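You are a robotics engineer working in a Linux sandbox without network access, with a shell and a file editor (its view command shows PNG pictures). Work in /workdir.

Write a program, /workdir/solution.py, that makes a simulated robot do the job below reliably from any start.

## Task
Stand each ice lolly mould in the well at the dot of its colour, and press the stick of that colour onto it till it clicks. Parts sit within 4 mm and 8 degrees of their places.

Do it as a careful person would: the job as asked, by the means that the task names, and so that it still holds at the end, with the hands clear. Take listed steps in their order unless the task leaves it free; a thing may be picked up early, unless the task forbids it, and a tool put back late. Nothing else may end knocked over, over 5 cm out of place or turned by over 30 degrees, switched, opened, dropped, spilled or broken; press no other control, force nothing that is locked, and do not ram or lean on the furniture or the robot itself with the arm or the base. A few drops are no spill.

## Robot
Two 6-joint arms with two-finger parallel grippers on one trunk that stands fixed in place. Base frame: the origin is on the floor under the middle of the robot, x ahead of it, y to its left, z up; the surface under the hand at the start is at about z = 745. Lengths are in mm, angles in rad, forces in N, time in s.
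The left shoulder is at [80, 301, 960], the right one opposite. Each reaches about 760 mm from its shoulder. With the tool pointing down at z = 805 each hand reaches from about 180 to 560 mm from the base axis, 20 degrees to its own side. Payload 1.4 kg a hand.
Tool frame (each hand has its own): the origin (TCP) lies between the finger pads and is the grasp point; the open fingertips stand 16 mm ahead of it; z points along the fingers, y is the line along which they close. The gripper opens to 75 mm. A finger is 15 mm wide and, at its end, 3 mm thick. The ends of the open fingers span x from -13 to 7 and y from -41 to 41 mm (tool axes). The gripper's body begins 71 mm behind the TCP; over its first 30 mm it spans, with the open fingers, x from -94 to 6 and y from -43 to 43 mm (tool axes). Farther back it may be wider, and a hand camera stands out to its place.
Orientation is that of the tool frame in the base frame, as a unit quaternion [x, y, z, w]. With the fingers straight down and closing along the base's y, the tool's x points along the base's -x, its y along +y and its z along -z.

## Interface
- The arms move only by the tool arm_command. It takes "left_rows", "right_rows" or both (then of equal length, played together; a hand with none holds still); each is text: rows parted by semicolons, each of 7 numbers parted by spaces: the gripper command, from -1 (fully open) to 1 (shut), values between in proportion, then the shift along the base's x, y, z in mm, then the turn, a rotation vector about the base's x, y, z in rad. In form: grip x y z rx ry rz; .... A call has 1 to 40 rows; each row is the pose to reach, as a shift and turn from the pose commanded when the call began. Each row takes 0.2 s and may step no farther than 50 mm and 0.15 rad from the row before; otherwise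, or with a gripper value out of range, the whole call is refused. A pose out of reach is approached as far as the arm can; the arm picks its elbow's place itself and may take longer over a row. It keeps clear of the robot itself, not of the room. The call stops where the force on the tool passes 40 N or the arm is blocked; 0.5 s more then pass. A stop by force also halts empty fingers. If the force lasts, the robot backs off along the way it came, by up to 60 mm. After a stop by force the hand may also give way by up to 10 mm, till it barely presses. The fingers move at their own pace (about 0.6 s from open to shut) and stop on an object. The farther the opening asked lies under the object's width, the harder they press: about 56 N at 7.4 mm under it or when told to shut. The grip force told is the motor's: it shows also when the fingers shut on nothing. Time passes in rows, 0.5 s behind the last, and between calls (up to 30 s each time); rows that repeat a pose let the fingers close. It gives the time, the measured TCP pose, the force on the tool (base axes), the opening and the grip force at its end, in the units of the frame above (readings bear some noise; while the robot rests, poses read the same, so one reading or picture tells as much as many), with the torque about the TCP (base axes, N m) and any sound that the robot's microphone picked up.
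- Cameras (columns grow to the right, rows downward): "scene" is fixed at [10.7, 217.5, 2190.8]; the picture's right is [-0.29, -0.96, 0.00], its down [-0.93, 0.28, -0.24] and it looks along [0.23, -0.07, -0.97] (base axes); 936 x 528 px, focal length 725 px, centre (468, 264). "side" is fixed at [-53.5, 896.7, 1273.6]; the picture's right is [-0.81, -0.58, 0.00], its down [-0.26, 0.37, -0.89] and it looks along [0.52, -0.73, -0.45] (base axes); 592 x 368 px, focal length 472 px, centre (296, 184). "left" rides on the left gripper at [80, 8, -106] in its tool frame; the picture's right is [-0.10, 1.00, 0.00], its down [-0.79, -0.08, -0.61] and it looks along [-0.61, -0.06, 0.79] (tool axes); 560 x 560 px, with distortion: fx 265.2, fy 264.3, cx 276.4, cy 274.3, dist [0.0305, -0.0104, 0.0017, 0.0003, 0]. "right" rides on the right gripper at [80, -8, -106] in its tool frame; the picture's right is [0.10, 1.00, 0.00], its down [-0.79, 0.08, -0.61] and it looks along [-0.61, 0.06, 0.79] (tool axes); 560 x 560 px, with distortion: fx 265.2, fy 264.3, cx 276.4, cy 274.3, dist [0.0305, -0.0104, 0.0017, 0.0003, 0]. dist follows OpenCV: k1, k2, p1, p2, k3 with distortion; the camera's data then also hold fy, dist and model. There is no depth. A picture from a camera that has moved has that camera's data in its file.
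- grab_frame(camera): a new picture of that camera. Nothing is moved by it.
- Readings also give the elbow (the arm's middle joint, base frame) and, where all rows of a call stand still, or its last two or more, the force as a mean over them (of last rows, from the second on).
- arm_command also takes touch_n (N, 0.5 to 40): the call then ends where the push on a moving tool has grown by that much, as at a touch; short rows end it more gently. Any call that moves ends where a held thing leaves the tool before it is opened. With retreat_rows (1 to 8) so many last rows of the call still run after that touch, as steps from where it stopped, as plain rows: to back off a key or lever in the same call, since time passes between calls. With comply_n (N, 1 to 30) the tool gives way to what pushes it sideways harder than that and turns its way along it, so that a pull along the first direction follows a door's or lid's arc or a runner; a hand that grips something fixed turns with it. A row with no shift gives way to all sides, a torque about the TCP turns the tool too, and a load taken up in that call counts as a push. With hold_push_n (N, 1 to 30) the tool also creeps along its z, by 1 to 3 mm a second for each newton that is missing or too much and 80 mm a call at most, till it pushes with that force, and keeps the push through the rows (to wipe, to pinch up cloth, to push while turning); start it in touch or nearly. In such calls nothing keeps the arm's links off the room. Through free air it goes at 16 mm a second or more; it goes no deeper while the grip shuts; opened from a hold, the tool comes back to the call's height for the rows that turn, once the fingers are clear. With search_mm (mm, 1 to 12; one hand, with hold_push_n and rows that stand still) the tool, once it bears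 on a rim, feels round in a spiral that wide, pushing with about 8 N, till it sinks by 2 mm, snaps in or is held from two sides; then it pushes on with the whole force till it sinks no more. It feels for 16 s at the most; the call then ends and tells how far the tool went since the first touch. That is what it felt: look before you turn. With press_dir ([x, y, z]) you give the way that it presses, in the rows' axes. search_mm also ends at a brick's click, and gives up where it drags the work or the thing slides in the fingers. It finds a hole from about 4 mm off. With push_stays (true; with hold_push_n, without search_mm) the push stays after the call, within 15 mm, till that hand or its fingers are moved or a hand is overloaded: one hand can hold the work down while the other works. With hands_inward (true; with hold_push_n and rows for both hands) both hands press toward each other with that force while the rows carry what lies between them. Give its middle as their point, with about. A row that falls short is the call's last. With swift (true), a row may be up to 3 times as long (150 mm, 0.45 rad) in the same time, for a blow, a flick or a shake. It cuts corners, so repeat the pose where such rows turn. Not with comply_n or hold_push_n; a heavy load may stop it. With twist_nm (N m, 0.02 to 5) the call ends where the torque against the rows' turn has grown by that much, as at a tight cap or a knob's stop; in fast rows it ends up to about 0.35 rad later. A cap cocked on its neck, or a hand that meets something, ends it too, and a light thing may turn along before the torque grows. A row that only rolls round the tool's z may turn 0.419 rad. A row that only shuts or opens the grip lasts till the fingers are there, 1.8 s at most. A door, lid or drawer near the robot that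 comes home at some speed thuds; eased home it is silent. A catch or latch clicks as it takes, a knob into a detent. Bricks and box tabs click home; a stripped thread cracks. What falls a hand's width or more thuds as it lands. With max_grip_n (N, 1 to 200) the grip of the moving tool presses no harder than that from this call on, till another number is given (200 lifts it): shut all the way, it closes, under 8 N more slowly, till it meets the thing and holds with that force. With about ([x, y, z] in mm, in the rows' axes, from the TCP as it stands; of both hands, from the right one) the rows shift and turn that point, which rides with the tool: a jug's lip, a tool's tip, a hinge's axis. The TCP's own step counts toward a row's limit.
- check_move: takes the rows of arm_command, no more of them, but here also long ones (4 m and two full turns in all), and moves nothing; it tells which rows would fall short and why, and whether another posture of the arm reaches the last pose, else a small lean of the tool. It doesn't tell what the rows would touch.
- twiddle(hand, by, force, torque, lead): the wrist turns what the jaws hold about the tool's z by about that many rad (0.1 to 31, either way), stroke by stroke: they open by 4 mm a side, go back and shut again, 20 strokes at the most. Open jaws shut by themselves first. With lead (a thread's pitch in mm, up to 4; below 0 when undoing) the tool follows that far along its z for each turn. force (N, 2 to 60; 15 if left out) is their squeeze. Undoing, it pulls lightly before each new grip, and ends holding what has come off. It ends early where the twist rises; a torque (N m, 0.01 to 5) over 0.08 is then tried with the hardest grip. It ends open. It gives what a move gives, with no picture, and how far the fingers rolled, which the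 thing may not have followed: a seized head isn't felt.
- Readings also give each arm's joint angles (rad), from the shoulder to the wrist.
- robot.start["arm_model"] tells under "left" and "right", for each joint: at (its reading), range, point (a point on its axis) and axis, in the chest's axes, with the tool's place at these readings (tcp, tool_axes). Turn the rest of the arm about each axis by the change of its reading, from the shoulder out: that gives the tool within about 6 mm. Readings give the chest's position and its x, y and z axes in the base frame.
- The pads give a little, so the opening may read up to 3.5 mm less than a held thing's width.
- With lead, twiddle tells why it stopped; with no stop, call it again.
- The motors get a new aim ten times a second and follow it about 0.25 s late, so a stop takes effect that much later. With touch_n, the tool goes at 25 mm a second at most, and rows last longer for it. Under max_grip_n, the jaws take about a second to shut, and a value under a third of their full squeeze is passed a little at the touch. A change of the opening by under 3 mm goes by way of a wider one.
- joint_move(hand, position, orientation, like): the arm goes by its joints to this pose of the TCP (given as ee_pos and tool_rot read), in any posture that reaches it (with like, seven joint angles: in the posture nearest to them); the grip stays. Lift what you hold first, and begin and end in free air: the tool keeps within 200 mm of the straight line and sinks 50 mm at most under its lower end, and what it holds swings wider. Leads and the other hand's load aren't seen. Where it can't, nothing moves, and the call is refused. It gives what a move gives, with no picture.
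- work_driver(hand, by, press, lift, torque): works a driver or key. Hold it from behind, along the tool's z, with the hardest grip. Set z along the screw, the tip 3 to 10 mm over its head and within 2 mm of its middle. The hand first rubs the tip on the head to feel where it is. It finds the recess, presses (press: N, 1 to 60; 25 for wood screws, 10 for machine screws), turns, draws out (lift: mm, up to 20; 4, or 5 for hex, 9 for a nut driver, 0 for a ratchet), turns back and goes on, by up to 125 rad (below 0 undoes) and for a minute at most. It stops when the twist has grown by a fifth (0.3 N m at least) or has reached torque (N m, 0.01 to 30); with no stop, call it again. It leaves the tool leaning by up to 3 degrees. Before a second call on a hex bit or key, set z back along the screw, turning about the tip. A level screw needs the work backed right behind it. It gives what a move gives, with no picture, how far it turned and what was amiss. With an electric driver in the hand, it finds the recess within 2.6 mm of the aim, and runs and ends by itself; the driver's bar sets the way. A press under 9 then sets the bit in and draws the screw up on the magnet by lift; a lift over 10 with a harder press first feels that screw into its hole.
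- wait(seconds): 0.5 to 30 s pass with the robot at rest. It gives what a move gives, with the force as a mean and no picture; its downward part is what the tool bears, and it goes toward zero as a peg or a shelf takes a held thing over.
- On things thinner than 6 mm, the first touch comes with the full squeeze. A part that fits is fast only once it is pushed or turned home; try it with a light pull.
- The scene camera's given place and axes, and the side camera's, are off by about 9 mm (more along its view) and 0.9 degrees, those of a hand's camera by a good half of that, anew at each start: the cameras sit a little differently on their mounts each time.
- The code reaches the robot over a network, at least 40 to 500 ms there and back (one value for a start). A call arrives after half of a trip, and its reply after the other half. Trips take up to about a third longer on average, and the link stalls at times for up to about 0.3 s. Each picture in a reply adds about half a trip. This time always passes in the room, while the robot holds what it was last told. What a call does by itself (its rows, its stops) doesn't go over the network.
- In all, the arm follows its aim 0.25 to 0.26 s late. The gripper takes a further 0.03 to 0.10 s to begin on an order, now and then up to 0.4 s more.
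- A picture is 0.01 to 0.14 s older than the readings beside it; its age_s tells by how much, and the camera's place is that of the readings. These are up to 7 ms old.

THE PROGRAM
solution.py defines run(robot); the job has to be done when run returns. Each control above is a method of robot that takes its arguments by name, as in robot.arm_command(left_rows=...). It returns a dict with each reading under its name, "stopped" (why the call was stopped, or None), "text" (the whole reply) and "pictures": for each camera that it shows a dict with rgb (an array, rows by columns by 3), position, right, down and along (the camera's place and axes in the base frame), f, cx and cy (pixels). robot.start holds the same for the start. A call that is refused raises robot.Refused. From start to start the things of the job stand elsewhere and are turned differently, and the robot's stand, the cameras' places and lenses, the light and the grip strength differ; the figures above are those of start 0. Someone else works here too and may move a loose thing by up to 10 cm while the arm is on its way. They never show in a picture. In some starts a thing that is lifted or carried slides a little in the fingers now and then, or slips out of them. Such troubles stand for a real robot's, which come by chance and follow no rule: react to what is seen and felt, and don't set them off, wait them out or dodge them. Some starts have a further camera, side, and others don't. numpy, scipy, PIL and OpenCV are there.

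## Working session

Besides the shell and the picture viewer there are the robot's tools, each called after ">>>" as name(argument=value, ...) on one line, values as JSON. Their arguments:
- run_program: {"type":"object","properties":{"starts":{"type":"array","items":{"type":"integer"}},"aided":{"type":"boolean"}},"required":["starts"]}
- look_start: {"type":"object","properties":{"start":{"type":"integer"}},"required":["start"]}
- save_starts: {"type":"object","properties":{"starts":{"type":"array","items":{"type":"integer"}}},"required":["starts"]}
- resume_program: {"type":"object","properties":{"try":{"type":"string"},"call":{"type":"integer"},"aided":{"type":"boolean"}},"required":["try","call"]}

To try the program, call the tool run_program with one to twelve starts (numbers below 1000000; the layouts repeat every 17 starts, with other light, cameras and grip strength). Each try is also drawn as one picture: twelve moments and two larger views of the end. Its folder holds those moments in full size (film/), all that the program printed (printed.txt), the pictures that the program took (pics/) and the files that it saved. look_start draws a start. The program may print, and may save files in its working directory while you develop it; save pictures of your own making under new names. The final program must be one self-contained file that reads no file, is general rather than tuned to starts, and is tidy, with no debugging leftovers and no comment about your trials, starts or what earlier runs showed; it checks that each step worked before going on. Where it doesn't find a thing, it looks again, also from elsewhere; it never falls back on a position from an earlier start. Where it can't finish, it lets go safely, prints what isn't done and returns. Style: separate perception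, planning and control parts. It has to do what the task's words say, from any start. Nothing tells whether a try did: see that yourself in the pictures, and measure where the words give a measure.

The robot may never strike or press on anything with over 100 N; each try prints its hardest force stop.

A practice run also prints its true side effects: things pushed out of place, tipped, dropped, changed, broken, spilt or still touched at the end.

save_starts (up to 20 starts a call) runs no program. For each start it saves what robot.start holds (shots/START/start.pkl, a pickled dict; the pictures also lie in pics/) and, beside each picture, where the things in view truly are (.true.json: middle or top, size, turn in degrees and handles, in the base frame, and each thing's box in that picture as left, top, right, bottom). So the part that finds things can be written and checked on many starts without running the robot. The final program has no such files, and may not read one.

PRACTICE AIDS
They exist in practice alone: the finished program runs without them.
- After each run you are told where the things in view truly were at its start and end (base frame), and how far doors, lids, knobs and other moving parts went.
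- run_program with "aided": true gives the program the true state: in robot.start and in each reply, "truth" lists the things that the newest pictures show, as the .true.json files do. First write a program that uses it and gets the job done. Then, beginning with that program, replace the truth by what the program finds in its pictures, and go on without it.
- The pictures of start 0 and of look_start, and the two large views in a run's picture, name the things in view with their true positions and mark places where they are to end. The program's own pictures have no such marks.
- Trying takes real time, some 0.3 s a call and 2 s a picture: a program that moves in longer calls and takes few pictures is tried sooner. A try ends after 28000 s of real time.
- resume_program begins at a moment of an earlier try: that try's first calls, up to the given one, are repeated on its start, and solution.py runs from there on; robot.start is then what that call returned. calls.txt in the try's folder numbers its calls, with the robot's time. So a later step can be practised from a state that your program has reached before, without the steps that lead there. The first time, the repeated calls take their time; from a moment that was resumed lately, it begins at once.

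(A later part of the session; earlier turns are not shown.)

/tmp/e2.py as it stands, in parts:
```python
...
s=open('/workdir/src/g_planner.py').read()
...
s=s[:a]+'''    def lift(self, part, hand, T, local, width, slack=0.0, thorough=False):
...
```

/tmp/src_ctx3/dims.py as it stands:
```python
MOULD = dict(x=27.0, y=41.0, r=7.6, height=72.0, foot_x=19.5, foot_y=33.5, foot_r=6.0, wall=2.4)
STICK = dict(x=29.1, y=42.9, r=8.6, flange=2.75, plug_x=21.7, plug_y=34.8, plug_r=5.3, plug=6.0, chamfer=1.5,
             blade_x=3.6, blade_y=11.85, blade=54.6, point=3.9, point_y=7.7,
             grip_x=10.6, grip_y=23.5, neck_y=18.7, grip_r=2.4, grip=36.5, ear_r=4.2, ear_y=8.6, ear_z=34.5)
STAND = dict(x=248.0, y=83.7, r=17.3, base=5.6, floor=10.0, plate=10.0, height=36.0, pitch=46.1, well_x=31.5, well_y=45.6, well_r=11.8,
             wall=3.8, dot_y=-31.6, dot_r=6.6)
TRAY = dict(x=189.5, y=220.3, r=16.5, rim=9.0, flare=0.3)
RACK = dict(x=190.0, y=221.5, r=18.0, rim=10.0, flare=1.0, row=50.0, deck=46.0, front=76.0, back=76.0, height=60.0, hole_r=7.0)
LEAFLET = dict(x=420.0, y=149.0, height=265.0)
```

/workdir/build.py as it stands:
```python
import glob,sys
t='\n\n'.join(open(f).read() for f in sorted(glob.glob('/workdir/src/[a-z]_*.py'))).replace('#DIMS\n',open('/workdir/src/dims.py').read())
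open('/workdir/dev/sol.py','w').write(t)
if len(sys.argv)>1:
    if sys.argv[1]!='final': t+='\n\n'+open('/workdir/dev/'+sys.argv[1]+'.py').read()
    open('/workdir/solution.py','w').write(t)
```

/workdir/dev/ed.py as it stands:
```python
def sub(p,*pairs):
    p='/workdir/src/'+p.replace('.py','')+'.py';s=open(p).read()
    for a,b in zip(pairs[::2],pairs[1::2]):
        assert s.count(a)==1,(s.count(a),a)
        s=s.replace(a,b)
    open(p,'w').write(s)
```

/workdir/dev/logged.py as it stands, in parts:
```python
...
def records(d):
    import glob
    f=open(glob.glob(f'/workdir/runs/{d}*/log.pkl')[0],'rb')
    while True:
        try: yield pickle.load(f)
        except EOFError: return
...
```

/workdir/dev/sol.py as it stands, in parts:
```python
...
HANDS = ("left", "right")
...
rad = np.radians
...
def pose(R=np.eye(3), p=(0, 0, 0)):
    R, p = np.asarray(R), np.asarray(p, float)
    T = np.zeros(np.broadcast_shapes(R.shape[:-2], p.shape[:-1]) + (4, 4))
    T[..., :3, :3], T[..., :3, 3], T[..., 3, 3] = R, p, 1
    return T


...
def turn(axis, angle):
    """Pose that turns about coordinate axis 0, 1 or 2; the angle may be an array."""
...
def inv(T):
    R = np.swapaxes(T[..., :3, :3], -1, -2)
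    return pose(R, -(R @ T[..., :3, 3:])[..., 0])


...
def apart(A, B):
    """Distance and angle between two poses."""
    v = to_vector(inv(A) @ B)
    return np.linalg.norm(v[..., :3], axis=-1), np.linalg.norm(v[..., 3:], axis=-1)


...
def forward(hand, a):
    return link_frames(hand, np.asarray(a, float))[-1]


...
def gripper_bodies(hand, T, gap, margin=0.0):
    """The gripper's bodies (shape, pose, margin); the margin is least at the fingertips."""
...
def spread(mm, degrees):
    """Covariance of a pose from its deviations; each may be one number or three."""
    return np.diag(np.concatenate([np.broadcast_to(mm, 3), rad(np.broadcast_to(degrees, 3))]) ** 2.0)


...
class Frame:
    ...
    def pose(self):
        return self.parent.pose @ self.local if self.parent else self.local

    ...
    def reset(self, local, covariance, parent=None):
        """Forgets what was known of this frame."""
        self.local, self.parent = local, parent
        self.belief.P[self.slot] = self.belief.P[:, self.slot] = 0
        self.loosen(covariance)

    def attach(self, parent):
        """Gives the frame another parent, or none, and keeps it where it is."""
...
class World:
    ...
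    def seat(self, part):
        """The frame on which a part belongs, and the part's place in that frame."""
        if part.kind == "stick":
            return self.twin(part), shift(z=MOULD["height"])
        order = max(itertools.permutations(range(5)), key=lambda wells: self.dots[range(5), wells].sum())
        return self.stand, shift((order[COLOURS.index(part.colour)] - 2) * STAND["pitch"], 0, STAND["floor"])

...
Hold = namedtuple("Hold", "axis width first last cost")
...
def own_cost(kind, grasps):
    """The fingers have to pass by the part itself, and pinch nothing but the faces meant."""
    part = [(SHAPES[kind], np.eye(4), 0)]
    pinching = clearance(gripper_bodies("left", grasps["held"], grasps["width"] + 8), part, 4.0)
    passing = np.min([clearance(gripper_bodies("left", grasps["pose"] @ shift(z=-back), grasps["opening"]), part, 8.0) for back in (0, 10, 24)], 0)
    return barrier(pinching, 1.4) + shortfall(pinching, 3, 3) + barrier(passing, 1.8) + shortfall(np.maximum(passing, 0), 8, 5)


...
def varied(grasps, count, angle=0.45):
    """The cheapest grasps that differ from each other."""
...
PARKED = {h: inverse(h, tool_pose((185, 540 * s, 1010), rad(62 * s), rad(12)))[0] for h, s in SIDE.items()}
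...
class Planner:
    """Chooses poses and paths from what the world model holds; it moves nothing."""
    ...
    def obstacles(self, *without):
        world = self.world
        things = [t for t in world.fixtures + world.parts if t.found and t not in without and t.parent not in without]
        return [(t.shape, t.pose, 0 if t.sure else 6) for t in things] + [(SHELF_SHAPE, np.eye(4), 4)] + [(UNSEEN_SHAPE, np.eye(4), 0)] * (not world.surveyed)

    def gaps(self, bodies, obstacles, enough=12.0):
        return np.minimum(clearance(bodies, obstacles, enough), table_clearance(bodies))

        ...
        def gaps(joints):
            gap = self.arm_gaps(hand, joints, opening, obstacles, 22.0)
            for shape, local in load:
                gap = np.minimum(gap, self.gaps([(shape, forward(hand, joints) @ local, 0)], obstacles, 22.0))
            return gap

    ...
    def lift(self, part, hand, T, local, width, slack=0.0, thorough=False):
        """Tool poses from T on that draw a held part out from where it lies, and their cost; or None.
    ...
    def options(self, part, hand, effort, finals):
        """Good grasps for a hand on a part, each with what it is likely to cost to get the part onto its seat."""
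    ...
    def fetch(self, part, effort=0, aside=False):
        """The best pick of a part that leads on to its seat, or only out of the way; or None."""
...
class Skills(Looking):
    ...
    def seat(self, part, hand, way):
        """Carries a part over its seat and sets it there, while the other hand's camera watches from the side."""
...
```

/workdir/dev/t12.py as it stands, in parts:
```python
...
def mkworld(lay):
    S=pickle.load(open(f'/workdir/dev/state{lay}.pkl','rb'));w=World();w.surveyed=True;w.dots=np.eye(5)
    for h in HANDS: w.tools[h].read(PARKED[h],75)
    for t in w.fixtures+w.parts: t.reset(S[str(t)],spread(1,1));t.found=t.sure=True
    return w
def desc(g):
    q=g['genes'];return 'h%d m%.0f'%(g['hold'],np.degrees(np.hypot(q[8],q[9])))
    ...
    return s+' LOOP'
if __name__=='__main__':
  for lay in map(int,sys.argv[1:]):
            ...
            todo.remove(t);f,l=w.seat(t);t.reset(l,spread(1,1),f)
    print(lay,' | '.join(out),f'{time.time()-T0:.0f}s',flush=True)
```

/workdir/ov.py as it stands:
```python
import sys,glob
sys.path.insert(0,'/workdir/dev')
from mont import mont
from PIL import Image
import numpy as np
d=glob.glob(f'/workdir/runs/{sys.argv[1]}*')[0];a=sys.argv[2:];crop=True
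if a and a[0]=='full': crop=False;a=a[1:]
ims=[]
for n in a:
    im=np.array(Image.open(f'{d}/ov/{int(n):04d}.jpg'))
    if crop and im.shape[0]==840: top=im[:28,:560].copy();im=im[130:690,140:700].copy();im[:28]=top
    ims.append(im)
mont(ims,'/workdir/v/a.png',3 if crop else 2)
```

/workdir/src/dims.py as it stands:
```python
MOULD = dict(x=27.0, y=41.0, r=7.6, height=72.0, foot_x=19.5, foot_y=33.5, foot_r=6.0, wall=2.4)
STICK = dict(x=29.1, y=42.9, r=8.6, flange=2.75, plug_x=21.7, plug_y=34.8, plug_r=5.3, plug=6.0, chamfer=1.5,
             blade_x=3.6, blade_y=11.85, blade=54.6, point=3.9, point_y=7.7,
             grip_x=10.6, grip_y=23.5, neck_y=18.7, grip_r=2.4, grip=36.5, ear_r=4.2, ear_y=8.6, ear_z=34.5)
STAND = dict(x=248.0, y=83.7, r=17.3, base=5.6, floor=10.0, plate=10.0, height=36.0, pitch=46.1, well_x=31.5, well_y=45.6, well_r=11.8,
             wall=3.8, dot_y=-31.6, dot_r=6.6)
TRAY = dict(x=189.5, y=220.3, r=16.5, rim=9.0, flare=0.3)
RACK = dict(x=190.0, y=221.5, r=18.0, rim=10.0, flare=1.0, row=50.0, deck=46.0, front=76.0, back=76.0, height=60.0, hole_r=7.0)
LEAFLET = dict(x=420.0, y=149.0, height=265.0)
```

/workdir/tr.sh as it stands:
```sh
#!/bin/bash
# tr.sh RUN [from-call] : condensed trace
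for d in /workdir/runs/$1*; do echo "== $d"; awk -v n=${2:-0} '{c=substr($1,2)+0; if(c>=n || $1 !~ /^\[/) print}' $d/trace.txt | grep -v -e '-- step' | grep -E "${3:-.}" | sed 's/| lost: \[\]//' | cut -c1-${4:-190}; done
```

```bash
cd /workdir/dev; export OMP_NUM_THREADS=1 OPENBLAS_NUM_THREADS=1; cat > t42.py <<'E'
"""hard sticks: pick cost as is / rack moved"""
from t12 import *
def best(P,t,efforts=(0,1)):
    for e in efforts:
        p=P.fetch(t,e,True)
        if p: return f"{'!'*e}{p.hand[0]}{desc(p.grasp).replace(' ','')}:{p.cost:.1f}"
    return '-'
def alone(lay,c):
    w=mkworld(lay);t=[s for s in w.sticks.values() if s.colour[0]==c][0]
    for p in w.parts:
        if p is not t: f,l=w.seat(p);p.reset(l,spread(1,1),f)
    return w,Planner(w),t
if __name__=='__main__':
  for a in sys.argv[1:]:
    w,P,t=alone(int(a[:-1]),a[-1]);T0=time.time();o=[a,best(P,t),'|']
    R=w.rack.pose
    if np.abs((inv(R)@t.pose)[:2,3]).max()<112:
        t.attach(w.rack)
        for yaw in (0,45,90,135,180,-135,-90,-45):
            w.rack.local=pose(p=(380,-200,745))@turn(2,rad(yaw))@pose(R[:3,:3]);o.append(best(P,t))
    else:
        w.rack.found=False;o.append(best(P,t,(0,1,2)))
    print(*o,f'{time.time()-T0:.0f}s',flush=True)
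E
cat > /tmp/p.py <<'E'
E
(python3 t42.py 8b 12y 14o 13b 15b 16b 16o 4o 15o > /tmp/o1 &) ; python3 t42.py 1o 2y 6b 6y 11r 5g 9g 3o 7o 9b 14b; sleep 20; cat /tmp/o1
```

```text
1o rh5m10:2.3 | rh5m0:1.4 rh5m2:1.4 rh5m1:1.6 rh5m2:1.5 rh5m2:1.4 rh5m13:2.4 rh5m5:1.8 rh5m1:1.7 15s
2y rh0m14:1.9 | rh0m0:1.2 rh0m6:1.6 rh0m12:2.1 rh3m19:3.8 rh0m5:1.3 rh0m21:3.2 lh0m16:3.3 rh0m0:1.5 15s
6b lh5m37:6.0 | rh5m2:1.4 rh5m2:1.6 lh5m1:1.6 rh5m10:2.1 rh5m0:1.6 rh5m3:1.7 rh5m0:1.5 rh5m2:1.6 12s
6y rh6m10:3.8 | rh6m8:3.7 rh6m19:4.5 rh2m25:5.2 rh6m12:4.5 lh6m8:3.3 lh6m8:3.3 rh6m10:3.8 rh6m7:3.8 12s
11r rh4m8:4.0 | rh4m7:4.0 rh4m20:5.5 !rh4m33:7.2 lh4m31:6.9 lh4m19:5.0 lh4m22:5.2 rh4m23:5.8 rh4m21:6.7 12s
5g rh4m5:2.8 | lh5m3:1.9 lh5m2:2.2 rh5m14:3.1 rh5m1:1.8 rh5m2:2.3 rh5m1:2.3 rh5m1:2.3 rh5m3:1.6 15s
9g lh3m21:4.3 | lh3m11:2.8 rh3m10:2.6 rh6m17:3.9 rh3m15:3.0 rh3m7:2.8 rh6m9:3.4 rh6m13:3.9 lh3m12:3.0 11s
3o rh5m9:2.8 | rh5m0:1.3 rh5m4:1.4 lh5m1:1.4 rh5m1:1.4 rh5m1:1.4 rh5m0:1.6 rh5m1:1.3 rh5m1:1.3 11s
7o rh4m17:2.6 | rh4m17:2.5 1s
9b rh5m3:1.8 | rh5m0:1.5 rh5m1:1.4 rh5m0:1.5 lh5m0:1.4 rh5m0:1.4 rh5m2:1.5 rh5m0:1.4 rh5m1:1.4 13s
14b !rh2m30:7.3 | lh5m2:1.2 5s
8b - | rh5m1:1.6 rh5m3:1.7 rh5m2:1.7 rh5m1:1.5 rh5m3:1.8 rh5m17:2.8 rh5m5:1.9 rh5m0:1.7 15s
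12y - | - - !rh5m11:8.3 - - - - - 30s
14o rh2m17:8.6 | rh2m9:6.3 rh2m14:4.7 rh2m16:3.6 lh2m10:6.4 lh2m16:3.8 lh2m26:7.5 rh2m11:4.1 rh2m13:9.6 16s
```

```bash
sleep 45; cat /tmp/o1
```

```text
8b - | rh5m1:1.6 rh5m3:1.7 rh5m2:1.7 rh5m1:1.5 rh5m3:1.8 rh5m17:2.8 rh5m5:1.9 rh5m0:1.7 15s
12y - | - - !rh5m11:8.3 - - - - - 30s
14o rh2m17:8.6 | rh2m9:6.3 rh2m14:4.7 rh2m16:3.6 lh2m10:6.4 lh2m16:3.8 lh2m26:7.5 rh2m11:4.1 rh2m13:9.6 16s
13b lh6m7:9.6 | lh6m5:7.3 !rh5m5:8.2 !rh5m10:7.5 !rh6m5:7.0 !rh6m2:7.7 !rh6m9:7.9 !rh2m8:8.0 !lh5m25:9.7 108s
```

```bash
cd /workdir/dev; export OMP_NUM_THREADS=1 OPENBLAS_NUM_THREADS=1; cat /tmp/o1 | tail -5; cat ed.py; python3 - <<'E'
from ed import sub
sub('f_grasps','Hold(2, 8.75, (-6, 18, -1.6), (6, 19.5, -1.6), 1.5))}','Hold(2, 8.75, (-6, 18, -1.6), (6, 19.5, -1.6), 1.5), Hold(2, 8.75, (8, -15, -1.6), (11, 15, -1.6), 1.0))}')
E
cd ..; python3 build.py; cd dev; cat > t43.py <<'E'
from t42 import *
for a in sys.argv[1:]:
    w,P,t=alone(int(a[:-1]),a[-1]);T0=time.time()
    for h in HANDS:
        o=P.options(t,h,1,None)
        for g in varied(o,4,0.3):
            if g['cost']>100: continue
            T=t.pose@g['pose'];gap=P.gaps(gripper_bodies(h,T[None],g['opening']),P.obstacles(t))[0]
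            l=P.lift(t,h,T,inv(g['pose']),g['width'],0.5)
            print(a,h[0],desc(g),'sp%.0f ah%.0f c%.1f own%.1f gap%.1f'%(g['opening']-g['width'],g['genes'][7],g['cost'],own_cost('stick',g[None])[0],gap),'lift',l and round(l[1],1))
    print(time.time()-T0)
E
(python3 t43.py 12y 13b 6y > /tmp/o2 &); python3 t43.py 14o 15b 11r; sleep 8; cat /tmp/o2
```

```text
15b rh6m4:6.4 | rh6m7:7.0 lh4m11:4.9 lh2m8:7.8 !rh6m3:7.4 !rh2m3:5.0 !rh2m3:4.8 rh2m21:6.5 !rh2m19:6.1 79s
16b lh2m18:5.2 | rh1m1:2.1 rh1m4:1.9 lh1m1:2.1 rh1m5:3.4 rh1m6:2.4 rh1m3:2.0 rh1m2:1.9 rh1m1:1.9 16s
16o rh1m23:6.2 | rh1m5:2.8 rh1m9:3.0 rh1m10:2.8 rh1m3:2.5 rh1m1:2.6 rh6m4:4.2 rh1m9:3.1 rh1m5:2.7 12s
4o !rh6m31:7.9 | rh6m32:8.2 1s
15o - | - 1s
def sub(p,*pairs):
    p='/workdir/src/'+p.replace('.py','')+'.py';s=open(p).read()
    for a,b in zip(pairs[::2],pairs[1::2]):
        assert s.count(a)==1,(s.count(a),a)
        s=s.replace(a,b)
    open(p,'w').write(s)
14o l h7 m18 sp7 ah12 c8.0 own2.3 gap1.6 lift 1.4
14o l h2 m43 sp23 ah6 c8.2 own0.0 gap3.6 lift 4.7
14o r h2 m10 sp32 ah12 c2.6 own0.0 gap6.2 lift 4.2
14o r h7 m16 sp11 ah12 c5.2 own0.9 gap3.6 lift 5.4
14o r h6 m6 sp7 ah10 c5.9 own1.6 gap3.0 lift 2.9
14o r h2 m13 sp9 ah8 c6.3 own1.2 gap0.7 lift 4.2
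8.740209817886353
15b l h2 m2 sp32 ah11 c2.6 own0.0 gap4.8 lift 12.2
15b l h6 m8 sp11 ah9 c7.5 own2.2 gap1.3 lift 7.4
15b r h2 m4 sp16 ah12 c2.8 own0.0 gap4.6 lift None
15b r h6 m5 sp9 ah12 c4.8 own0.9 gap3.6 lift 7.5
15b r h6 m6 sp7 ah12 c8.0 own1.8 gap0.6 lift 2.3
12.073097944259644
11r r h4 m7 sp17 ah8 c3.4 own0.0 gap2.4 lift 0.7
11r r h4 m23 sp15 ah11 c6.4 own0.5 gap1.6 lift 0.5
11r r h4 m26 sp12 ah8 c6.7 own1.3 gap1.6 lift 0.4
11r r h4 m29 sp15 ah12 c7.5 own0.8 gap1.6 lift 1.0
5.714356184005737
12y l h4 m26 sp32 ah11 c6.7 own0.0 gap1.0 lift None
12y r h7 m1 sp8 ah12 c7.1 own3.4 gap3.0 lift 1.2
12y r h7 m16 sp15 ah12 c7.9 own2.4 gap1.6 lift 1.1
10.140939950942993
13b l h2 m16 sp30 ah10 c4.0 own0.0 gap3.3 lift 10.2
13b l h5 m7 sp27 ah4 c5.3 own1.0 gap1.3 lift 2.7
13b l h6 m4 sp9 ah12 c5.4 own0.9 gap3.0 lift 5.1
13b l h6 m9 sp10 ah10 c6.4 own1.0 gap1.6 lift 5.0
13b r h2 m12 sp19 ah10 c3.4 own0.0 gap3.3 lift None
13b r h5 m6 sp32 ah6 c4.9 own0.5 gap1.3 lift 2.6
13b r h6 m12 sp7 ah10 c6.4 own2.4 gap3.3 lift 6.3
13b r h5 m23 sp32 ah11 c7.2 own1.1 gap1.3 lift 2.1
14.576045513153076
6y l h5 m3 sp31 ah8 c3.2 own0.0 gap3.7 lift 0.7
6y l h5 m6 sp32 ah4 c3.9 own0.0 gap2.8 lift 1.3
6y l h4 m27 sp30 ah8 c5.3 own0.0 gap3.4 lift 0.4
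6y l h3 m32 sp27 ah12 c6.4 own0.1 gap4.2 lift 0.6
6y r h7 m10 sp12 ah11 c3.2 own0.5 gap6.8 lift 0.4
6y r h6 m8 sp18 ah10 c3.4 own0.2 gap10.2 lift 0.3
6y r h3 m17 sp16 ah12 c4.1 own0.1 gap4.5 lift 0.3
6y r h6 m17 sp29 ah12 c4.1 own0.2 gap8.0 lift 0.7
7.5377724170684814
```

```bash
cd /workdir; export OMP_NUM_THREADS=1 OPENBLAS_NUM_THREADS=1; rm -f v/a.png; python3 ov.py 022_start14 full 519 541 547 550; cat dev/rd.py dev/replay.py; python3 dev/rd.py 022_start14 508 524 | cut -c1-200
```

```text
import sys
sys.path.insert(0,'/workdir/dev')
from logged import records
run,a,b=sys.argv[1],int(sys.argv[2]),int(sys.argv[3])
for n,(name,k,r) in enumerate(records(run)):
    if a<=n<=b and name=='arm_command':
        h='left' if 'left_rows' in k else 'right';rows=k[h+'_rows'].split(';')
        print(n,h,len(rows),'last',' '.join('%.2f'%float(x) for x in rows[-1].split()),'| pos',r[h+'_ee_pos'],'F',r[h+'_ft_force'],'T',r[h+'_torque'],'gap',r[h+'_finger_gap'],r.get('stopped'),r.get('heard') or '')
    if n>b: break
"""replay.py RUN [own] : runs the run's own solution.py (or current one) on the log; exposes G (globals), tr"""
import sys,glob,os,traceback
sys.path.insert(0,'/workdir/dev')
from logged import *
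import tracer as T
def replay(run,own=False,upto=None):
    d=glob.glob(f'/workdir/runs/{run}*')[0];os.makedirs('/tmp/rp',exist_ok=True);os.chdir('/tmp/rp')
    G={'__name__':'<run_path>'};p=d+'/solution.py' if own else '/workdir/solution.py';exec(compile(open(p).read(),p,'exec'),G)
    R=Replay(run);R.upto=upto;keep=[];ini=T.Tracer.__init__
    def init(s,*a,**k): ini(s,*a,**k);keep.append(s)
    T.Tracer.__init__=init
    try: G['run'](R)
    except End as e: print('END',e)
    except Exception: traceback.print_exc(limit=-2)
    return G,keep[0]
def state_at(run,n,sol='/workdir/dev/sol.py'):
    """state from the last checkpoint before call n with current code; returns G,skills, and iterator of later records"""
    d=glob.glob(f'/workdir/runs/{run}*')[0];os.makedirs('/tmp/rp',exist_ok=True);os.chdir('/tmp/rp')
    G={'__name__':'<run_path>'};exec(compile(open(sol).read(),sol,'exec'),G)
    R=Replay(run);tr=T.Tracer(G,R);return G,tr,tr.load(f'{d}/ck{n}.pkl')
def look_state(run,n):
    """(G, world, view, focus) just before the observe of call n, with the current dev/sol.py"""
    import sol
    d=glob.glob(f'/workdir/runs/{run}*')[0] if run!='rp' else '/tmp/rp'
    tr=T.Tracer.__new__(T.Tracer);tr.G=sol.__dict__;tr.robot=None
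    return tr.load(f'{d}/st/{n}.pkl' if str(n).isdigit() else f'{d}/{n}.pkl')
509 right 3 last -0.87 0.47 2.51 1.33 0.00 0.00 0.01 | pos [509.7, -96.9, 788.4] F [-3.3, -1.8, 0.3] T [-0.04, -0.04, 0.02] gap 70.1 None 
510 right 3 last -0.87 -0.13 -2.14 0.85 -0.02 0.00 -0.00 | pos [511.6, -96.7, 789.2] F [-2.4, -1.2, -0.9] T [0.03, -0.02, 0.02] gap 70.1 None 
511 right 3 last -0.87 -0.48 0.63 1.11 0.02 0.01 0.00 | pos [511.4, -96.3, 790.6] F [-1.3, -0.9, -1.1] T [0.02, -0.05, -0.02] gap 70.1 None 
512 right 6 last -0.87 7.77 -1.26 -28.24 -0.01 -0.02 -0.01 | pos [515.2, -96.3, 764.3] F [-4.4, -1.1, 1.8] T [0.07, -0.13, 0.05] gap 70.1 None 
514 right 3 last -0.87 -3.16 3.32 4.81 -0.00 0.02 0.01 | pos [514.6, -94.6, 766.2] F [-1.2, -0.7, 0.0] T [-0.02, -0.02, -0.01] gap 70.1 None 
515 right 3 last -0.87 1.65 -0.56 1.09 -0.01 -0.01 0.01 | pos [515.5, -94.4, 767.5] F [-1.0, -1.0, 0.2] T [0.02, -0.05, 0.03] gap 70.1 None 
516 right 3 last -0.87 -0.32 1.32 0.13 0.02 0.01 -0.02 | pos [515.8, -94.5, 768.7] F [-2.9, -0.3, 0.8] T [0.01, -0.03, 0.01] gap 70.1 None 
517 right 3 last -0.87 0.12 1.41 -0.94 0.01 0.01 0.01 | pos [516.2, -92.5, 768.6] F [-2.1, -0.1, 0.5] T [0.02, 0.01, -0.01] gap 70.1 None 
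518 right 1 last 1.00 0.00 0.00 0.00 0.00 0.00 0.00 | pos [515.7, -94.7, 768.6] F [-2.7, -1.2, 0.8] T [-0.23, -0.18, -0.05] gap 44.3 None 
520 right 40 last 1.00 -27.81 -44.42 49.82 0.07 -0.05 -1.02 | pos [484.9, -136.2, 805.6] F [-0.5, -0.6, -0.2] T [0.0, -0.03, -0.02] gap 0.1 None 
521 right 12 last 1.00 -10.94 -4.87 60.47 0.00 0.00 -0.00 | pos [476.3, -141.1, 867.3] F [0.0, -0.3, 0.0] T [-0.03, -0.02, -0.02] gap 0.1 None 
522 right 1 last -0.86 0.00 0.00 0.00 0.00 0.00 0.00 | pos [475.7, -141.1, 867.8] F [-0.5, -0.8, -1.0] T [-0.01, -0.01, 0.03] gap 70.0 None 
523 right 8 last -0.86 -17.02 2.32 45.01 -0.01 0.02 -0.00 | pos [460.0, -139.5, 910.7] F [-0.1, 0.3, -0.2] T [0.03, 0.01, 0.0] gap 70.0 None 
524 right 19 last -0.86 -284.21 -396.84 84.72 -0.03 0.13 -0.31 | pos [178.1, -540.3, 1004.5] F [0.6, 0.0, -0.3] T [-0.05, 0.01, -0.04] gap 70.0 None 
```

View /workdir/v/a.png

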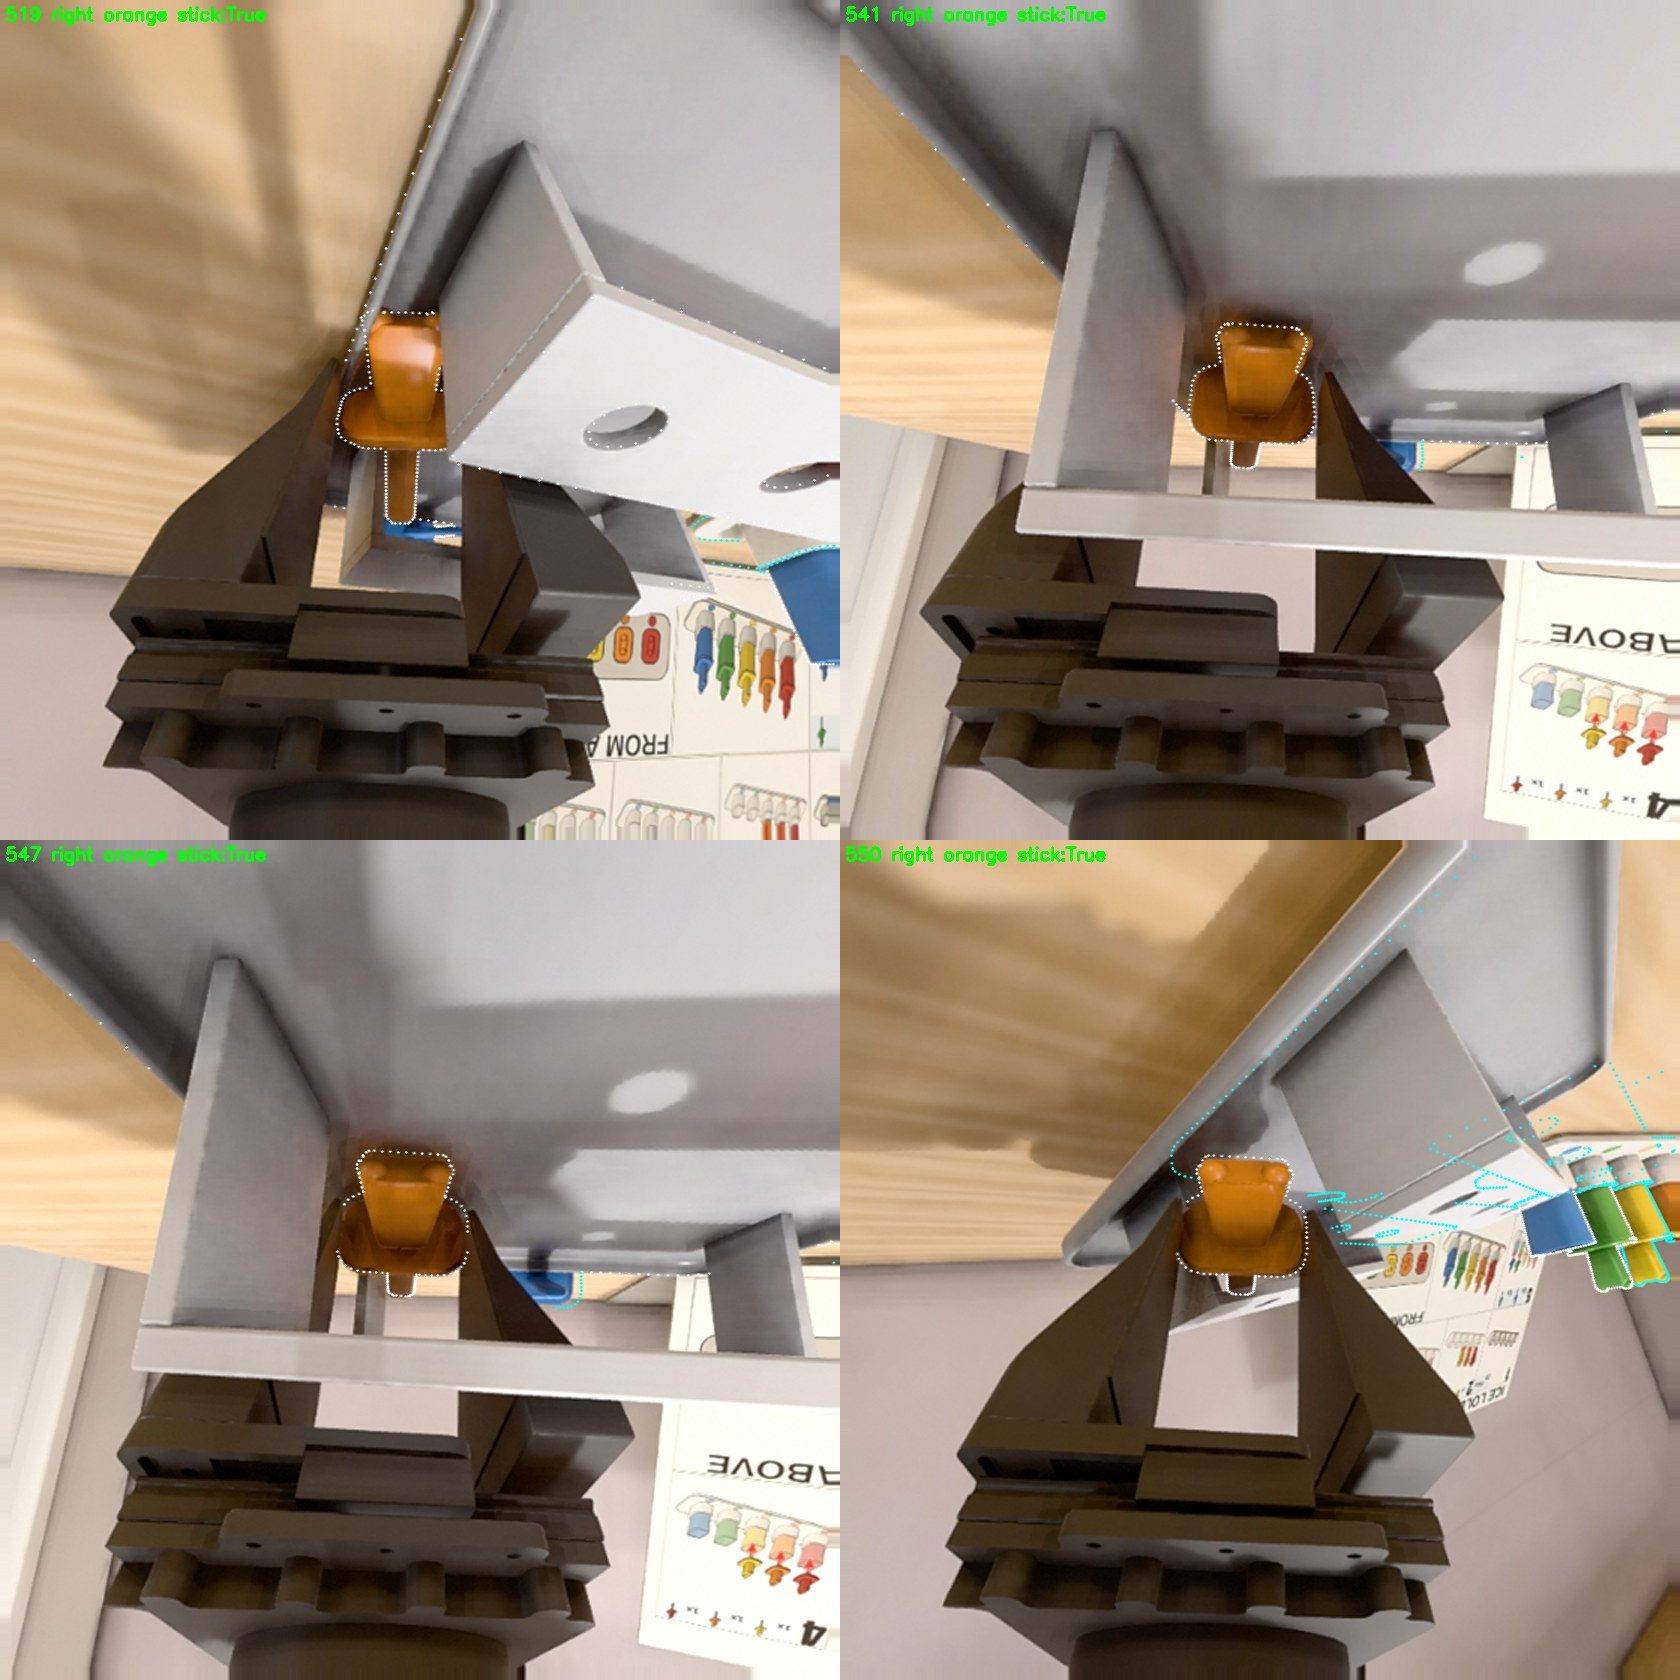

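```bash
cd /workdir; export OMP_NUM_THREADS=1 OPENBLAS_NUM_THREADS=1; ./tr.sh 022_start14 626 "" 130 | head -42; cat dev/jt.py; python3 dev/jt.py 022_start14 634 640; python3 dev/jt.py 022_start14 508 517
```

```text
== /workdir/runs/022_start14
[626 t1280 r2092]   settle 6.7->1.8 in 2
[627 t1280 r2093]   took gap 11.1 of 11.9 F [-0.4  0.6  0.8]
[628 t1280 r2095]   look right blue stick:True 0.8mm 0.8d 
[628 t1280 r2095]   lift 0.0
[630 t1283 r2099]   look right blue stick:True 0.2mm 0.2d 
[630 t1283 r2099] HANDOVER blue stick from right h0 ah6 mis0/-0 sp20 c1.7 cost 5.8
[633 t1294 r2111]   look left blue stick:True 3.6mm 0.6d 
[635 t1296 r2115]   look left blue stick:True 0.5mm 0.4d 
[640 t1302 r2121]   settle 5.0->5.5 in 4
[641 t1305 r2124] TROUBLE the fingers don't get round the blue stick
[641 t1305 r2124] HANDOVER blue stick from right h0 ah6 mis0/-0 sp20 c1.7 cost 5.8
[645 t1317 r2139]   look left blue stick:True 1.0mm 0.4d 
[647 t1319 r2143]   look left blue stick:True 0.5mm 0.1d 
[652 t1326 r2151]   settle 6.2->5.1 in 4
[653 t1328 r2153] TROUBLE the fingers don't get round the blue stick
[653 t1328 r2153] HANDOVER blue stick from right h0 ah6 mis0/-0 sp20 c1.7 cost 5.8
[657 t1340 r2168]   look left blue stick:True 1.0mm 0.4d 
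[659 t1342 r2172]   look left blue stick:True 0.5mm 0.1d 
[661 t1346 r2176] TROUBLE the fingers don't get round the blue stick
[661 t1346 r2177] HANDOVER blue stick from right h0 ah6 mis0/-0 sp20 c1.8 cost 5.8
[665 t1359 r2192]   look left blue stick:True 1.0mm 0.4d 
[667 t1360 r2196]   look left blue stick:True 0.4mm 0.1d 
[669 t1365 r2201] TROUBLE the fingers don't get round the blue stick
[669 t1365 r2201] HANDOVER blue stick from right h0 ah6 mis0/-0 sp20 c1.8 cost 5.8
[673 t1377 r2215]   look left blue stick:True 0.5mm 0.2d 
[675 t1379 r2218]   look left blue stick:True 0.3mm 0.0d 
[677 t1382 r2223]   settle 6.9->0.8 in 1
[678 t1383 r2224]   took gap 11.0 of 10.6 F [ 1.5 -0.2  0.1]
[683 t1395 r2242]   look left blue stick:True 2.8mm 2.4d 
[683 t1395 r2242] SEAT blue stick left tooltilt 33
[685 t1402 r2250]   vantage right[ 564.6 -135.9  934.6]
[688 t1410 r2260]   look left blue mould:True 2.3mm 0.3d; blue stick:True 1.2mm 3.9d; relerr [ 3.   1.4 -1.5] 
[689 t1410 r2263]   look right blue mould:True 1.8mm 0.2d; blue stick:True 2.1mm 0.2d; relerr [ 1.1  1.  -0.4] 
[690 t1414 r2267]    glide F [-0.6  0.2  0.3] off [ 3.4 32.3  0.7]
[691 t1414 r2269]   look left blue mould:True 1.1mm 0.1d; blue stick:True 3.0mm 3.2d; relerr [ 2.   0.6 -3.6] 
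[692 t1414 r2272]   look right blue mould:True 0.3mm 0.0d; blue stick:True 2.9mm 1.9d; relerr [ 0.3  0.3 -1.5] 
[695 t1418 r2279]   settle 4.4->2.4 in 3
[696 t1419 r2282]    push -0 F [ 1.6 -1.3  3.6] off [ 1.3 23.4  1.1]
[697 t1421 r2286]    push 2 F [-0.2  0.5  5.6] off [ 0.4 22.3  0.9]
[698 t1422 r2291]    push 5 F [-0.3  0.2  7.1] off [ 0.8 17.3  0.8]
[699 t1424 r2296]    push 6 F [-0.1  0.1  6.6] off [0.  4.7 0.8]
"""jt.py RUN a b: commanded vs read joints (mrad), commands integrated from rows"""
import sys
sys.path.insert(0,'/workdir/dev')
import numpy as np,sol
from sol import *
from logged import records
np.set_printoptions(precision=0,suppress=True,linewidth=200)
run,a,b=sys.argv[1],int(sys.argv[2]),int(sys.argv[3])
cmd={}
P=lambda r,h:pose(Rotation.from_quat(r[h+'_tool_rot']).as_matrix(),r[h+'_ee_pos'])
for n,(name,k,r) in enumerate(records(run)):
    if n==0: cmd={h:P(r,h) for h in HANDS}
    if name=='arm_command':
        h='left' if 'left_rows' in k else 'right';v=np.array(k[h+'_rows'].split(';')[-1].split(),float)
        cmd[h]=pose(Rotation.from_rotvec(v[4:]).as_matrix()@cmd[h][:3,:3],cmd[h][:3,3]+v[1:4])
        if r['stopped']: cmd[h]=P(r,h)
        if n>=a:
            qc,room=inverse(h,cmd[h]);q=inverse(h,P(r,h))[0]
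            print(n,h,'cmd',qc*1000,'room %.2f'%room,'lag',(qc-q)*1000,'told',np.array(r[h+'_joint angles'])*1000,'dpos',(cmd[h]-P(r,h))[:3,3])
    if n>=b: break
634 left cmd [ -297.   612.   405.  -667. -1345.  1551.] room 0.19 lag [ -6. -25. -10.  28.   2.   6.] told [ 291.  637.    0. 1983.  881.  225. 1541.] dpos [-0. -2.  9.]
636 left cmd [ -377.   546.   540. -1100. -1364.  1922.] room 0.14 lag [ -5. -17. -12.  43.  -6. -12.] told [ 372.  565.    0. 2119.  438.  213. 1927.] dpos [-1. -1.  8.]
637 left cmd [ -369.   565.   509. -1060. -1359.  1882.] room 0.18 lag [ -3.  -3. -27.  50.  -2. -21.] told [ 367.  567.    0. 2110.  454.  213. 1908.] dpos [ 2. -2.  6.]
638 left cmd [ -377.   568.   537. -1109. -1385.  1925.] room 0.13 lag [-5. -4. -8. 40. -1. -4.] told [ 372.  571.    0. 2117.  417.  187. 1932.] dpos [-2. -1.  2.]
639 left cmd [ -370.   540.   544. -1078. -1351.  1940.] room 0.12 lag [ -2. -23. -12.  48.  17.  -8.] told [ 368.  567.    0. 2122.  457.  202. 1936.] dpos [-0. -1.  6.]
640 left cmd [ -377.   564.   522. -1050. -1368.  1905.] room 0.15 lag [ -6.  -6. -25.  43.   3.  -8.] told [ 372.  567.    0. 2121.  468.  201. 1922.] dpos [ 1. -3.  5.]
509 right cmd [ 418.  974. -446. -781.   -0. -144.] room 0.50 lag [ 1. -5. -9. -4. 18.  1.] told [ 417.  976.    0. 1138.  791. 1588.  143.] dpos [3. 5. 5.]
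510 right cmd [ 420.  979. -460. -762.  -18. -144.] room 0.48 lag [  3.  -3. -14.  12.   3.  -2.] told [ 417.  983.    0. 1124.  798. 1592.  143.] dpos [1. 2. 5.]
511 right cmd [ 415.  983. -472. -749.    4. -141.] room 0.47 lag [ -1.  -4. -10.   9.  16.   2.] told [ 415.  988.    0. 1108.  813. 1583.  143.] dpos [1. 3. 4.]
512 right cmd [ 411. 1037. -457. -834.  -12. -144.] room 0.48 lag [ -3.  -4.  -1. -15.   7.  -0.] told [ 414. 1040.    0. 1117.  749. 1588.  143.] dpos [5. 1. 3.]
514 right cmd [ 417. 1042. -488. -790.   -5. -144.] room 0.45 lag [ -0.  -6. -11.   6.  12.  -2.] told [ 417. 1047.    0. 1094.  773. 1588.  143.] dpos [2. 3. 5.]
515 right cmd [ 420. 1048. -505. -778.  -17. -130.] room 0.43 lag [  2.  -5. -11.   4.   3.   8.] told [ 419. 1051.    0. 1080.  785. 1590.  138.] dpos [3. 2. 5.]
516 right cmd [ 416. 1054. -517. -768.   -1. -149.] room 0.42 lag [-1. -5. -7. -1. 16. -8.] told [ 417. 1059.    0. 1061.  805. 1587.  141.] dpos [2. 4. 4.]
517 right cmd [ 414. 1059. -524. -767.   14. -140.] room 0.41 lag [-2. -4. -6. -2. 19.  1.] told [ 415. 1061.    0. 1056.  805. 1574.  141.] dpos [2. 3. 3.]
```

```bash
cd /workdir; export OMP_NUM_THREADS=1 OPENBLAS_NUM_THREADS=1; cat > dev/parklag.py <<'E'
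import sys
sys.path.insert(0,'/workdir/dev')
import numpy as np,sol
from sol import *
from logged import records
np.set_printoptions(precision=0,suppress=True,linewidth=200)
P=lambda r,h:pose(Rotation.from_quat(r[h+'_tool_rot']).as_matrix(),r[h+'_ee_pos'])
for run in sys.argv[1:]:
  out={h:[] for h in HANDS}
  for n,(name,k,r) in enumerate(records(run)):
    if n==0: cmd={h:P(r,h) for h in HANDS}
    if name=='joint_move': h=k['hand'];cmd[h]=pose(Rotation.from_quat(k['orientation']).as_matrix(),k['position']);out[h].append(f'{n}JM')
    if name=='arm_command':
        h='left' if 'left_rows' in k else 'right';v=np.array(k[h+'_rows'].split(';')[-1].split(),float)
        cmd[h]=pose(Rotation.from_rotvec(v[4:]).as_matrix()@cmd[h][:3,:3],cmd[h][:3,3]+v[1:4])
        if r['stopped'] or 'out of reach' in r['text']: cmd[h]=P(r,h);out[h].append(f'{n}STOP')
        if np.linalg.norm(P(r,h)[:3,3]-forward(h,PARKED[h])[:3,3])<45:
            out[h].append('%d(%.0f %.0f %.0f|%.0f)'%(n,*(cmd[h]-P(r,h))[:3,3],1000*apart(cmd[h],P(r,h))[1]))
  for h in HANDS: print(run,h,' '.join(out[h]))
E
python3 dev/parklag.py 022_start14 022_start13 022_start5
```

```text
022_start14 left 1(0 4 6|28) 13(-4 -3 -2|6) 39STOP 40(-2 -1 2|6) 51(-5 -2 3|19) 99(-3 -4 1|12) 234(-1 1 0|16) 269(-2 -3 5|16) 337(-3 -3 1|8) 390(-0 -1 0|10) 411(1 -0 5|20) 439(1 1 10|21) 468(0 2 5|21) 503(-4 -5 5|9) 561(1 -0 9|28) 607(1 -3 10|25) 642(2 3 12|42) 654(0 1 9|35) 662(0 4 11|37) 670(0 3 11|38) 709(2 -0 8|22)
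022_start14 right 2(1 -2 1|19) 22(-1 5 3|9) 42(-6 7 -4|3) 52(-2 5 -4|23) 61(-3 4 -3|20) 71(-1 4 -2|24) 92(-4 6 -1|4) 138(-7 5 -2|4) 147(-3 3 -1|27) 165(-7 6 -3|6) 180(-3 3 -3|21) 203(-4 5 -1|20) 222(-3 3 4|26) 284(-2 -1 0|31) 286(-1 3 -3|24) 305(-5 5 -3|5) 365(-2 1 -0|19) 367(-1 2 -4|26) 401(-6 6 -2|17) 427STOP 430(-0 4 8|27) 480(1 2 11|26) 524(0 7 7|19) 562(-0 0 12|24) 582(2 3 12|32) 583(1 1 12|33) 609(-2 6 7|16) 682(1 0 8|25) 711(-3 4 9|16)
022_start13 left 1(1 -1 1|12) 13(-1 -2 1|6) 36(-0 -1 1|14) 254(-3 -3 1|14) 309(-4 -1 -0|12) 310(-2 -1 -1|10) 362(-3 -3 -1|13) 363(-1 -2 -1|11) 401(-2 -3 -0|12) 441(-1 1 5|16)
022_start13 right 2(1 -2 6|26) 22(-2 5 0|6) 68(-1 1 2|12) 97(-3 -1 1|11) 124(-1 4 -2|18) 150(-1 -1 7|13) 180(-1 -4 3|3) 217(-1 0 3|14) 282(-1 -1 5|21) 339(-3 3 0|7) 375(-2 4 1|9) 413(-4 -1 4|9) 443(0 -2 3|13)
022_start5 left 1(-0 -0 1|17) 13(-2 -2 1|3) 30(-4 -2 1|19) 63(-2 -0 3|7) 217(-2 -2 1|7) 301(0 0 3|13) 353(-1 -4 -0|10) 425(-2 -4 1|10)
022_start5 right 2(-0 -0 1|15) 22(-2 2 1|7) 65(-4 3 1|15) 98(-2 -1 6|17) 122(-3 2 0|14) 158(-4 3 1|17) 186(-4 2 0|16) 240(-1 -3 5|27) 265(-4 3 1|11) 329(-2 -1 6|18) 398(-4 1 1|16) 427(-1 -1 5|15)
```

```bash
cd /workdir; export OMP_NUM_THREADS=1 OPENBLAS_NUM_THREADS=1; python3 dev/jt.py 022_start14 388 440 | grep left | sed 's/told.*dpos/dpos/' ; ./tr.sh 022_start14 388 "" 110 | head -34; python3 - <<'E'
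import sys
sys.path.insert(0,'dev')
from logged import records
for n,(name,k,r) in enumerate(records('022_start14')):
    if n==427: print(r['text'][:600]);break
E
```

```text
390 left cmd [1081.  -43.  160. -310.   22.  -18.] room 0.28 lag [-5.  4. -5. 10.  7.  5.] dpos [-0. -1.  0.]
404 left cmd [ -454.   315.   743. -1545.  -107.  1418.] room 0.64 lag [-3. 19. -1. -7.  1.  9.] dpos [-1. -1. -5.]
405 left cmd [ -454.   315.   743. -1545.  -107.  1418.] room 0.64 lag [ -3.  18.   1. -11.   0.   7.] dpos [-1. -1. -5.]
407 left cmd [ -273.   205.   700. -1379.  -771.  -648.] room 0.76 lag [  5.  16. -15.  17. -14. -15.] dpos [ 1.  0. -1.]
408 left cmd [ -197.   383.   748. -1445. -1019. -1704.] room 0.35 lag [ -6.  14.   5. -10.  -2.  -1.] dpos [-3. -2. -5.]
410 left cmd [ 669.   22.  251. -616. -358. -627.] room 0.58 lag [ 12. -16. -11.  13.  -0.   1.] dpos [-2.  3.  8.]
411 left cmd [1080.  -43.  144. -311.   19.   -5.] room 0.28 lag [ -3. -13.  -8.   5.   4.  13.] dpos [ 1. -0.  5.]
433 left cmd [ -366.   455.   526. -1510.  -437.   530.] room 0.96 lag [-7. -0. -9. -8. 16. 17.] dpos [ 4. -3.  2.]
439 left cmd [1080.  -41.  144. -312.   17.  -19.] room 0.28 lag [ -3. -10. -30.  21.   6.   9.] dpos [ 1.  1. 10.]
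== /workdir/runs/022_start14
[388 t773 r1371]   look left yellow mould:True 1.0mm 0.5d; yellow stick:True 1.0mm 0.9d 
[389 t773 r1373]   look right yellow mould:True 0.2mm 0.2d; yellow stick:True 0.4mm 0.2d 
[389 t773 r1373]   HOME yellow stick [0.2 0.2 0.8] true [531.0, 239.0, 818.0] tilt 0
[389 t773 r1377] PICK green stick right h5 ah7 mis0/1 sp16 c6.3 total 6.4 least 1.5 tooltilt 35 at [398.  38. 
[392 t788 r1393]   look right green stick:True 1.5mm 0.4d 
[392 t788 r1393]   adjusted h5 ah7 mis0/1 sp16 c1.2
[394 t790 r1397]   look right green stick:True 1.1mm 0.2d 
[397 t794 r1401]   settle 7.4->2.4 in 3
[399 t796 r1405]   look right green stick:True 0.4mm 0.2d 
[400 t798 r1407] TROUBLE the fingers don't get round the green stick
[400 t798 r1407] SEARCH green stick
[402 t804 r1414]   look scene  
[403 t804 r1415]   look side  
[403 t804 r1416]   vantage left[290.9  54.3 912.7]
[406 t812 r1425]   look left green stick:True 1.7mm 4.3d 
[406 t812 r1426]   vantage left[427.8 246.1 822.8]
[409 t822 r1436]   look left green stick:True 0.9mm 4.3d 
[409 t822 r1438]   found green stick 1.19 at [398.  35. 762.] tilt 106 true [391.0, 33.0, 762.0] tilt 106
[409 t822 r1441] PICK green stick right h5 ah11 mis-2/1 sp12 c8.1 total 8.2 least 1.5 tooltilt 7 at [398.  35.
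[413 t841 r1456]   look right green stick:True 3.2mm 2.8d 
[413 t841 r1456]   adjusted h5 ah12 mis-0/1 sp11 c2.8
[415 t843 r1459]   look right green stick:True 1.4mm 0.3d 
[418 t847 r1463]   settle 8.7->4.4 in 3
[420 t848 r1466]   look right green stick:True 1.5mm 0.5d 
[424 t853 r1470]   settle 5.3->3.8 in 4
[425 t854 r1472]   took gap 10.6 of 11.9 F [ 0.  -1.2 -1. ]
[426 t854 r1473]   look right green stick:True 1.5mm 1.8d 
[426 t854 r1473]   lift 0.1
[427 t857 r1476]   !! stopped in row 9 (right hand): the held thing left the tool; the commanded pose is now t
[429 t860 r1479] TROUBLE the green stick slipped out of the fingers
[429 t860 r1479] SEARCH green stick
[431 t865 r1484]   look scene  
[432 t865 r1485]   look side  
time_s: 856.8
left_ee_pos: [181.8, 536.7, 1010.2]
left_tool_rot: [-0.506, 0.857, 0.059, 0.081]
left_ft_force: [-0.3, -0.3, 0.5]
left_torque: [-0.02, 0.0, 0.02]
left_finger_gap: 75.1
left_grip_force: 0.0
left_joint angles: [-1.082, -0.031, 0.0, 1.721, 1.253, 1.587, -0.017]
left_elbow: [64.1, 310.5, 1224.7]
right_ee_pos: [388.0, 24.6, 848.8]
right_tool_rot: [-0.008, 0.998, -0.003, 0.058]
right_ft_force: [-0.1, 0.2, 0.5]
right_torque: [-0.01, 0.02, -0.03]
right_finger_gap: 0.0
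right_grip_force: 38.2
right_joint angles: [0.745, 0.885, 0.0, 1.063, 1.11, 1.653, 0.728]
right_elbow: [224.5, -146.1, 11
```

```bash
cd /workdir; grep -h '!! [^N]' runs/02[012]*/trace.txt | cut -d']' -f2 | sed 's/row [0-9]*/row N/' | sort | uniq -c; python3 - <<'E'
import sys
sys.path.insert(0,'dev')
from logged import records
for n,(name,k,r) in enumerate(records('022_start14')):
    if n in(39,427): print(n,r['stopped'],'|',[l for l in r['text'].split('\n') if not l.startswith(('left_','right_','chest'))])
    if n>427: break
E
```

```text
      1    !! stopped in row N (left hand): the held thing left the tool; the commanded pose is now the measured one None
      1    !! stopped in row N (right hand): the held thing left the tool; the commanded pose is now the measured one None
      1    !! stopped in row N (right hand): the held thing left the tool; the commanded pose is now the measured one thud
39 stopped in row 8 (left hand): the held thing left the tool; the commanded pose is now the measured one | ['time_s: 109.9', "left joints allow a turn about the tool's z of: [2.269, -1.92]", 'stopped in row 8 (left hand): the held thing left the tool; the commanded pose is now the measured one']
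427 stopped in row 9 (right hand): the held thing left the tool; the commanded pose is now the measured one | ['time_s: 856.8', "right joints allow a turn about the tool's z of: [1.222, -2.793]", 'stopped in row 9 (right hand): the held thing left the tool; the commanded pose is now the measured one']
```

```bash
cd /workdir; grep -h -B1 -A1 joint_move runs/02[0-3]*/calls.txt | cut -c1-140 | head -20; grep -c . runs/023_start35/calls.txt; awk '{print $2,$3}' runs/023_start35/calls.txt | head -3
```

```text
364 750.4 s arm_command
365 751.2 s joint_move
366 756.4 s arm_command
464
3.6 s
7.0 s
7.1 s
```

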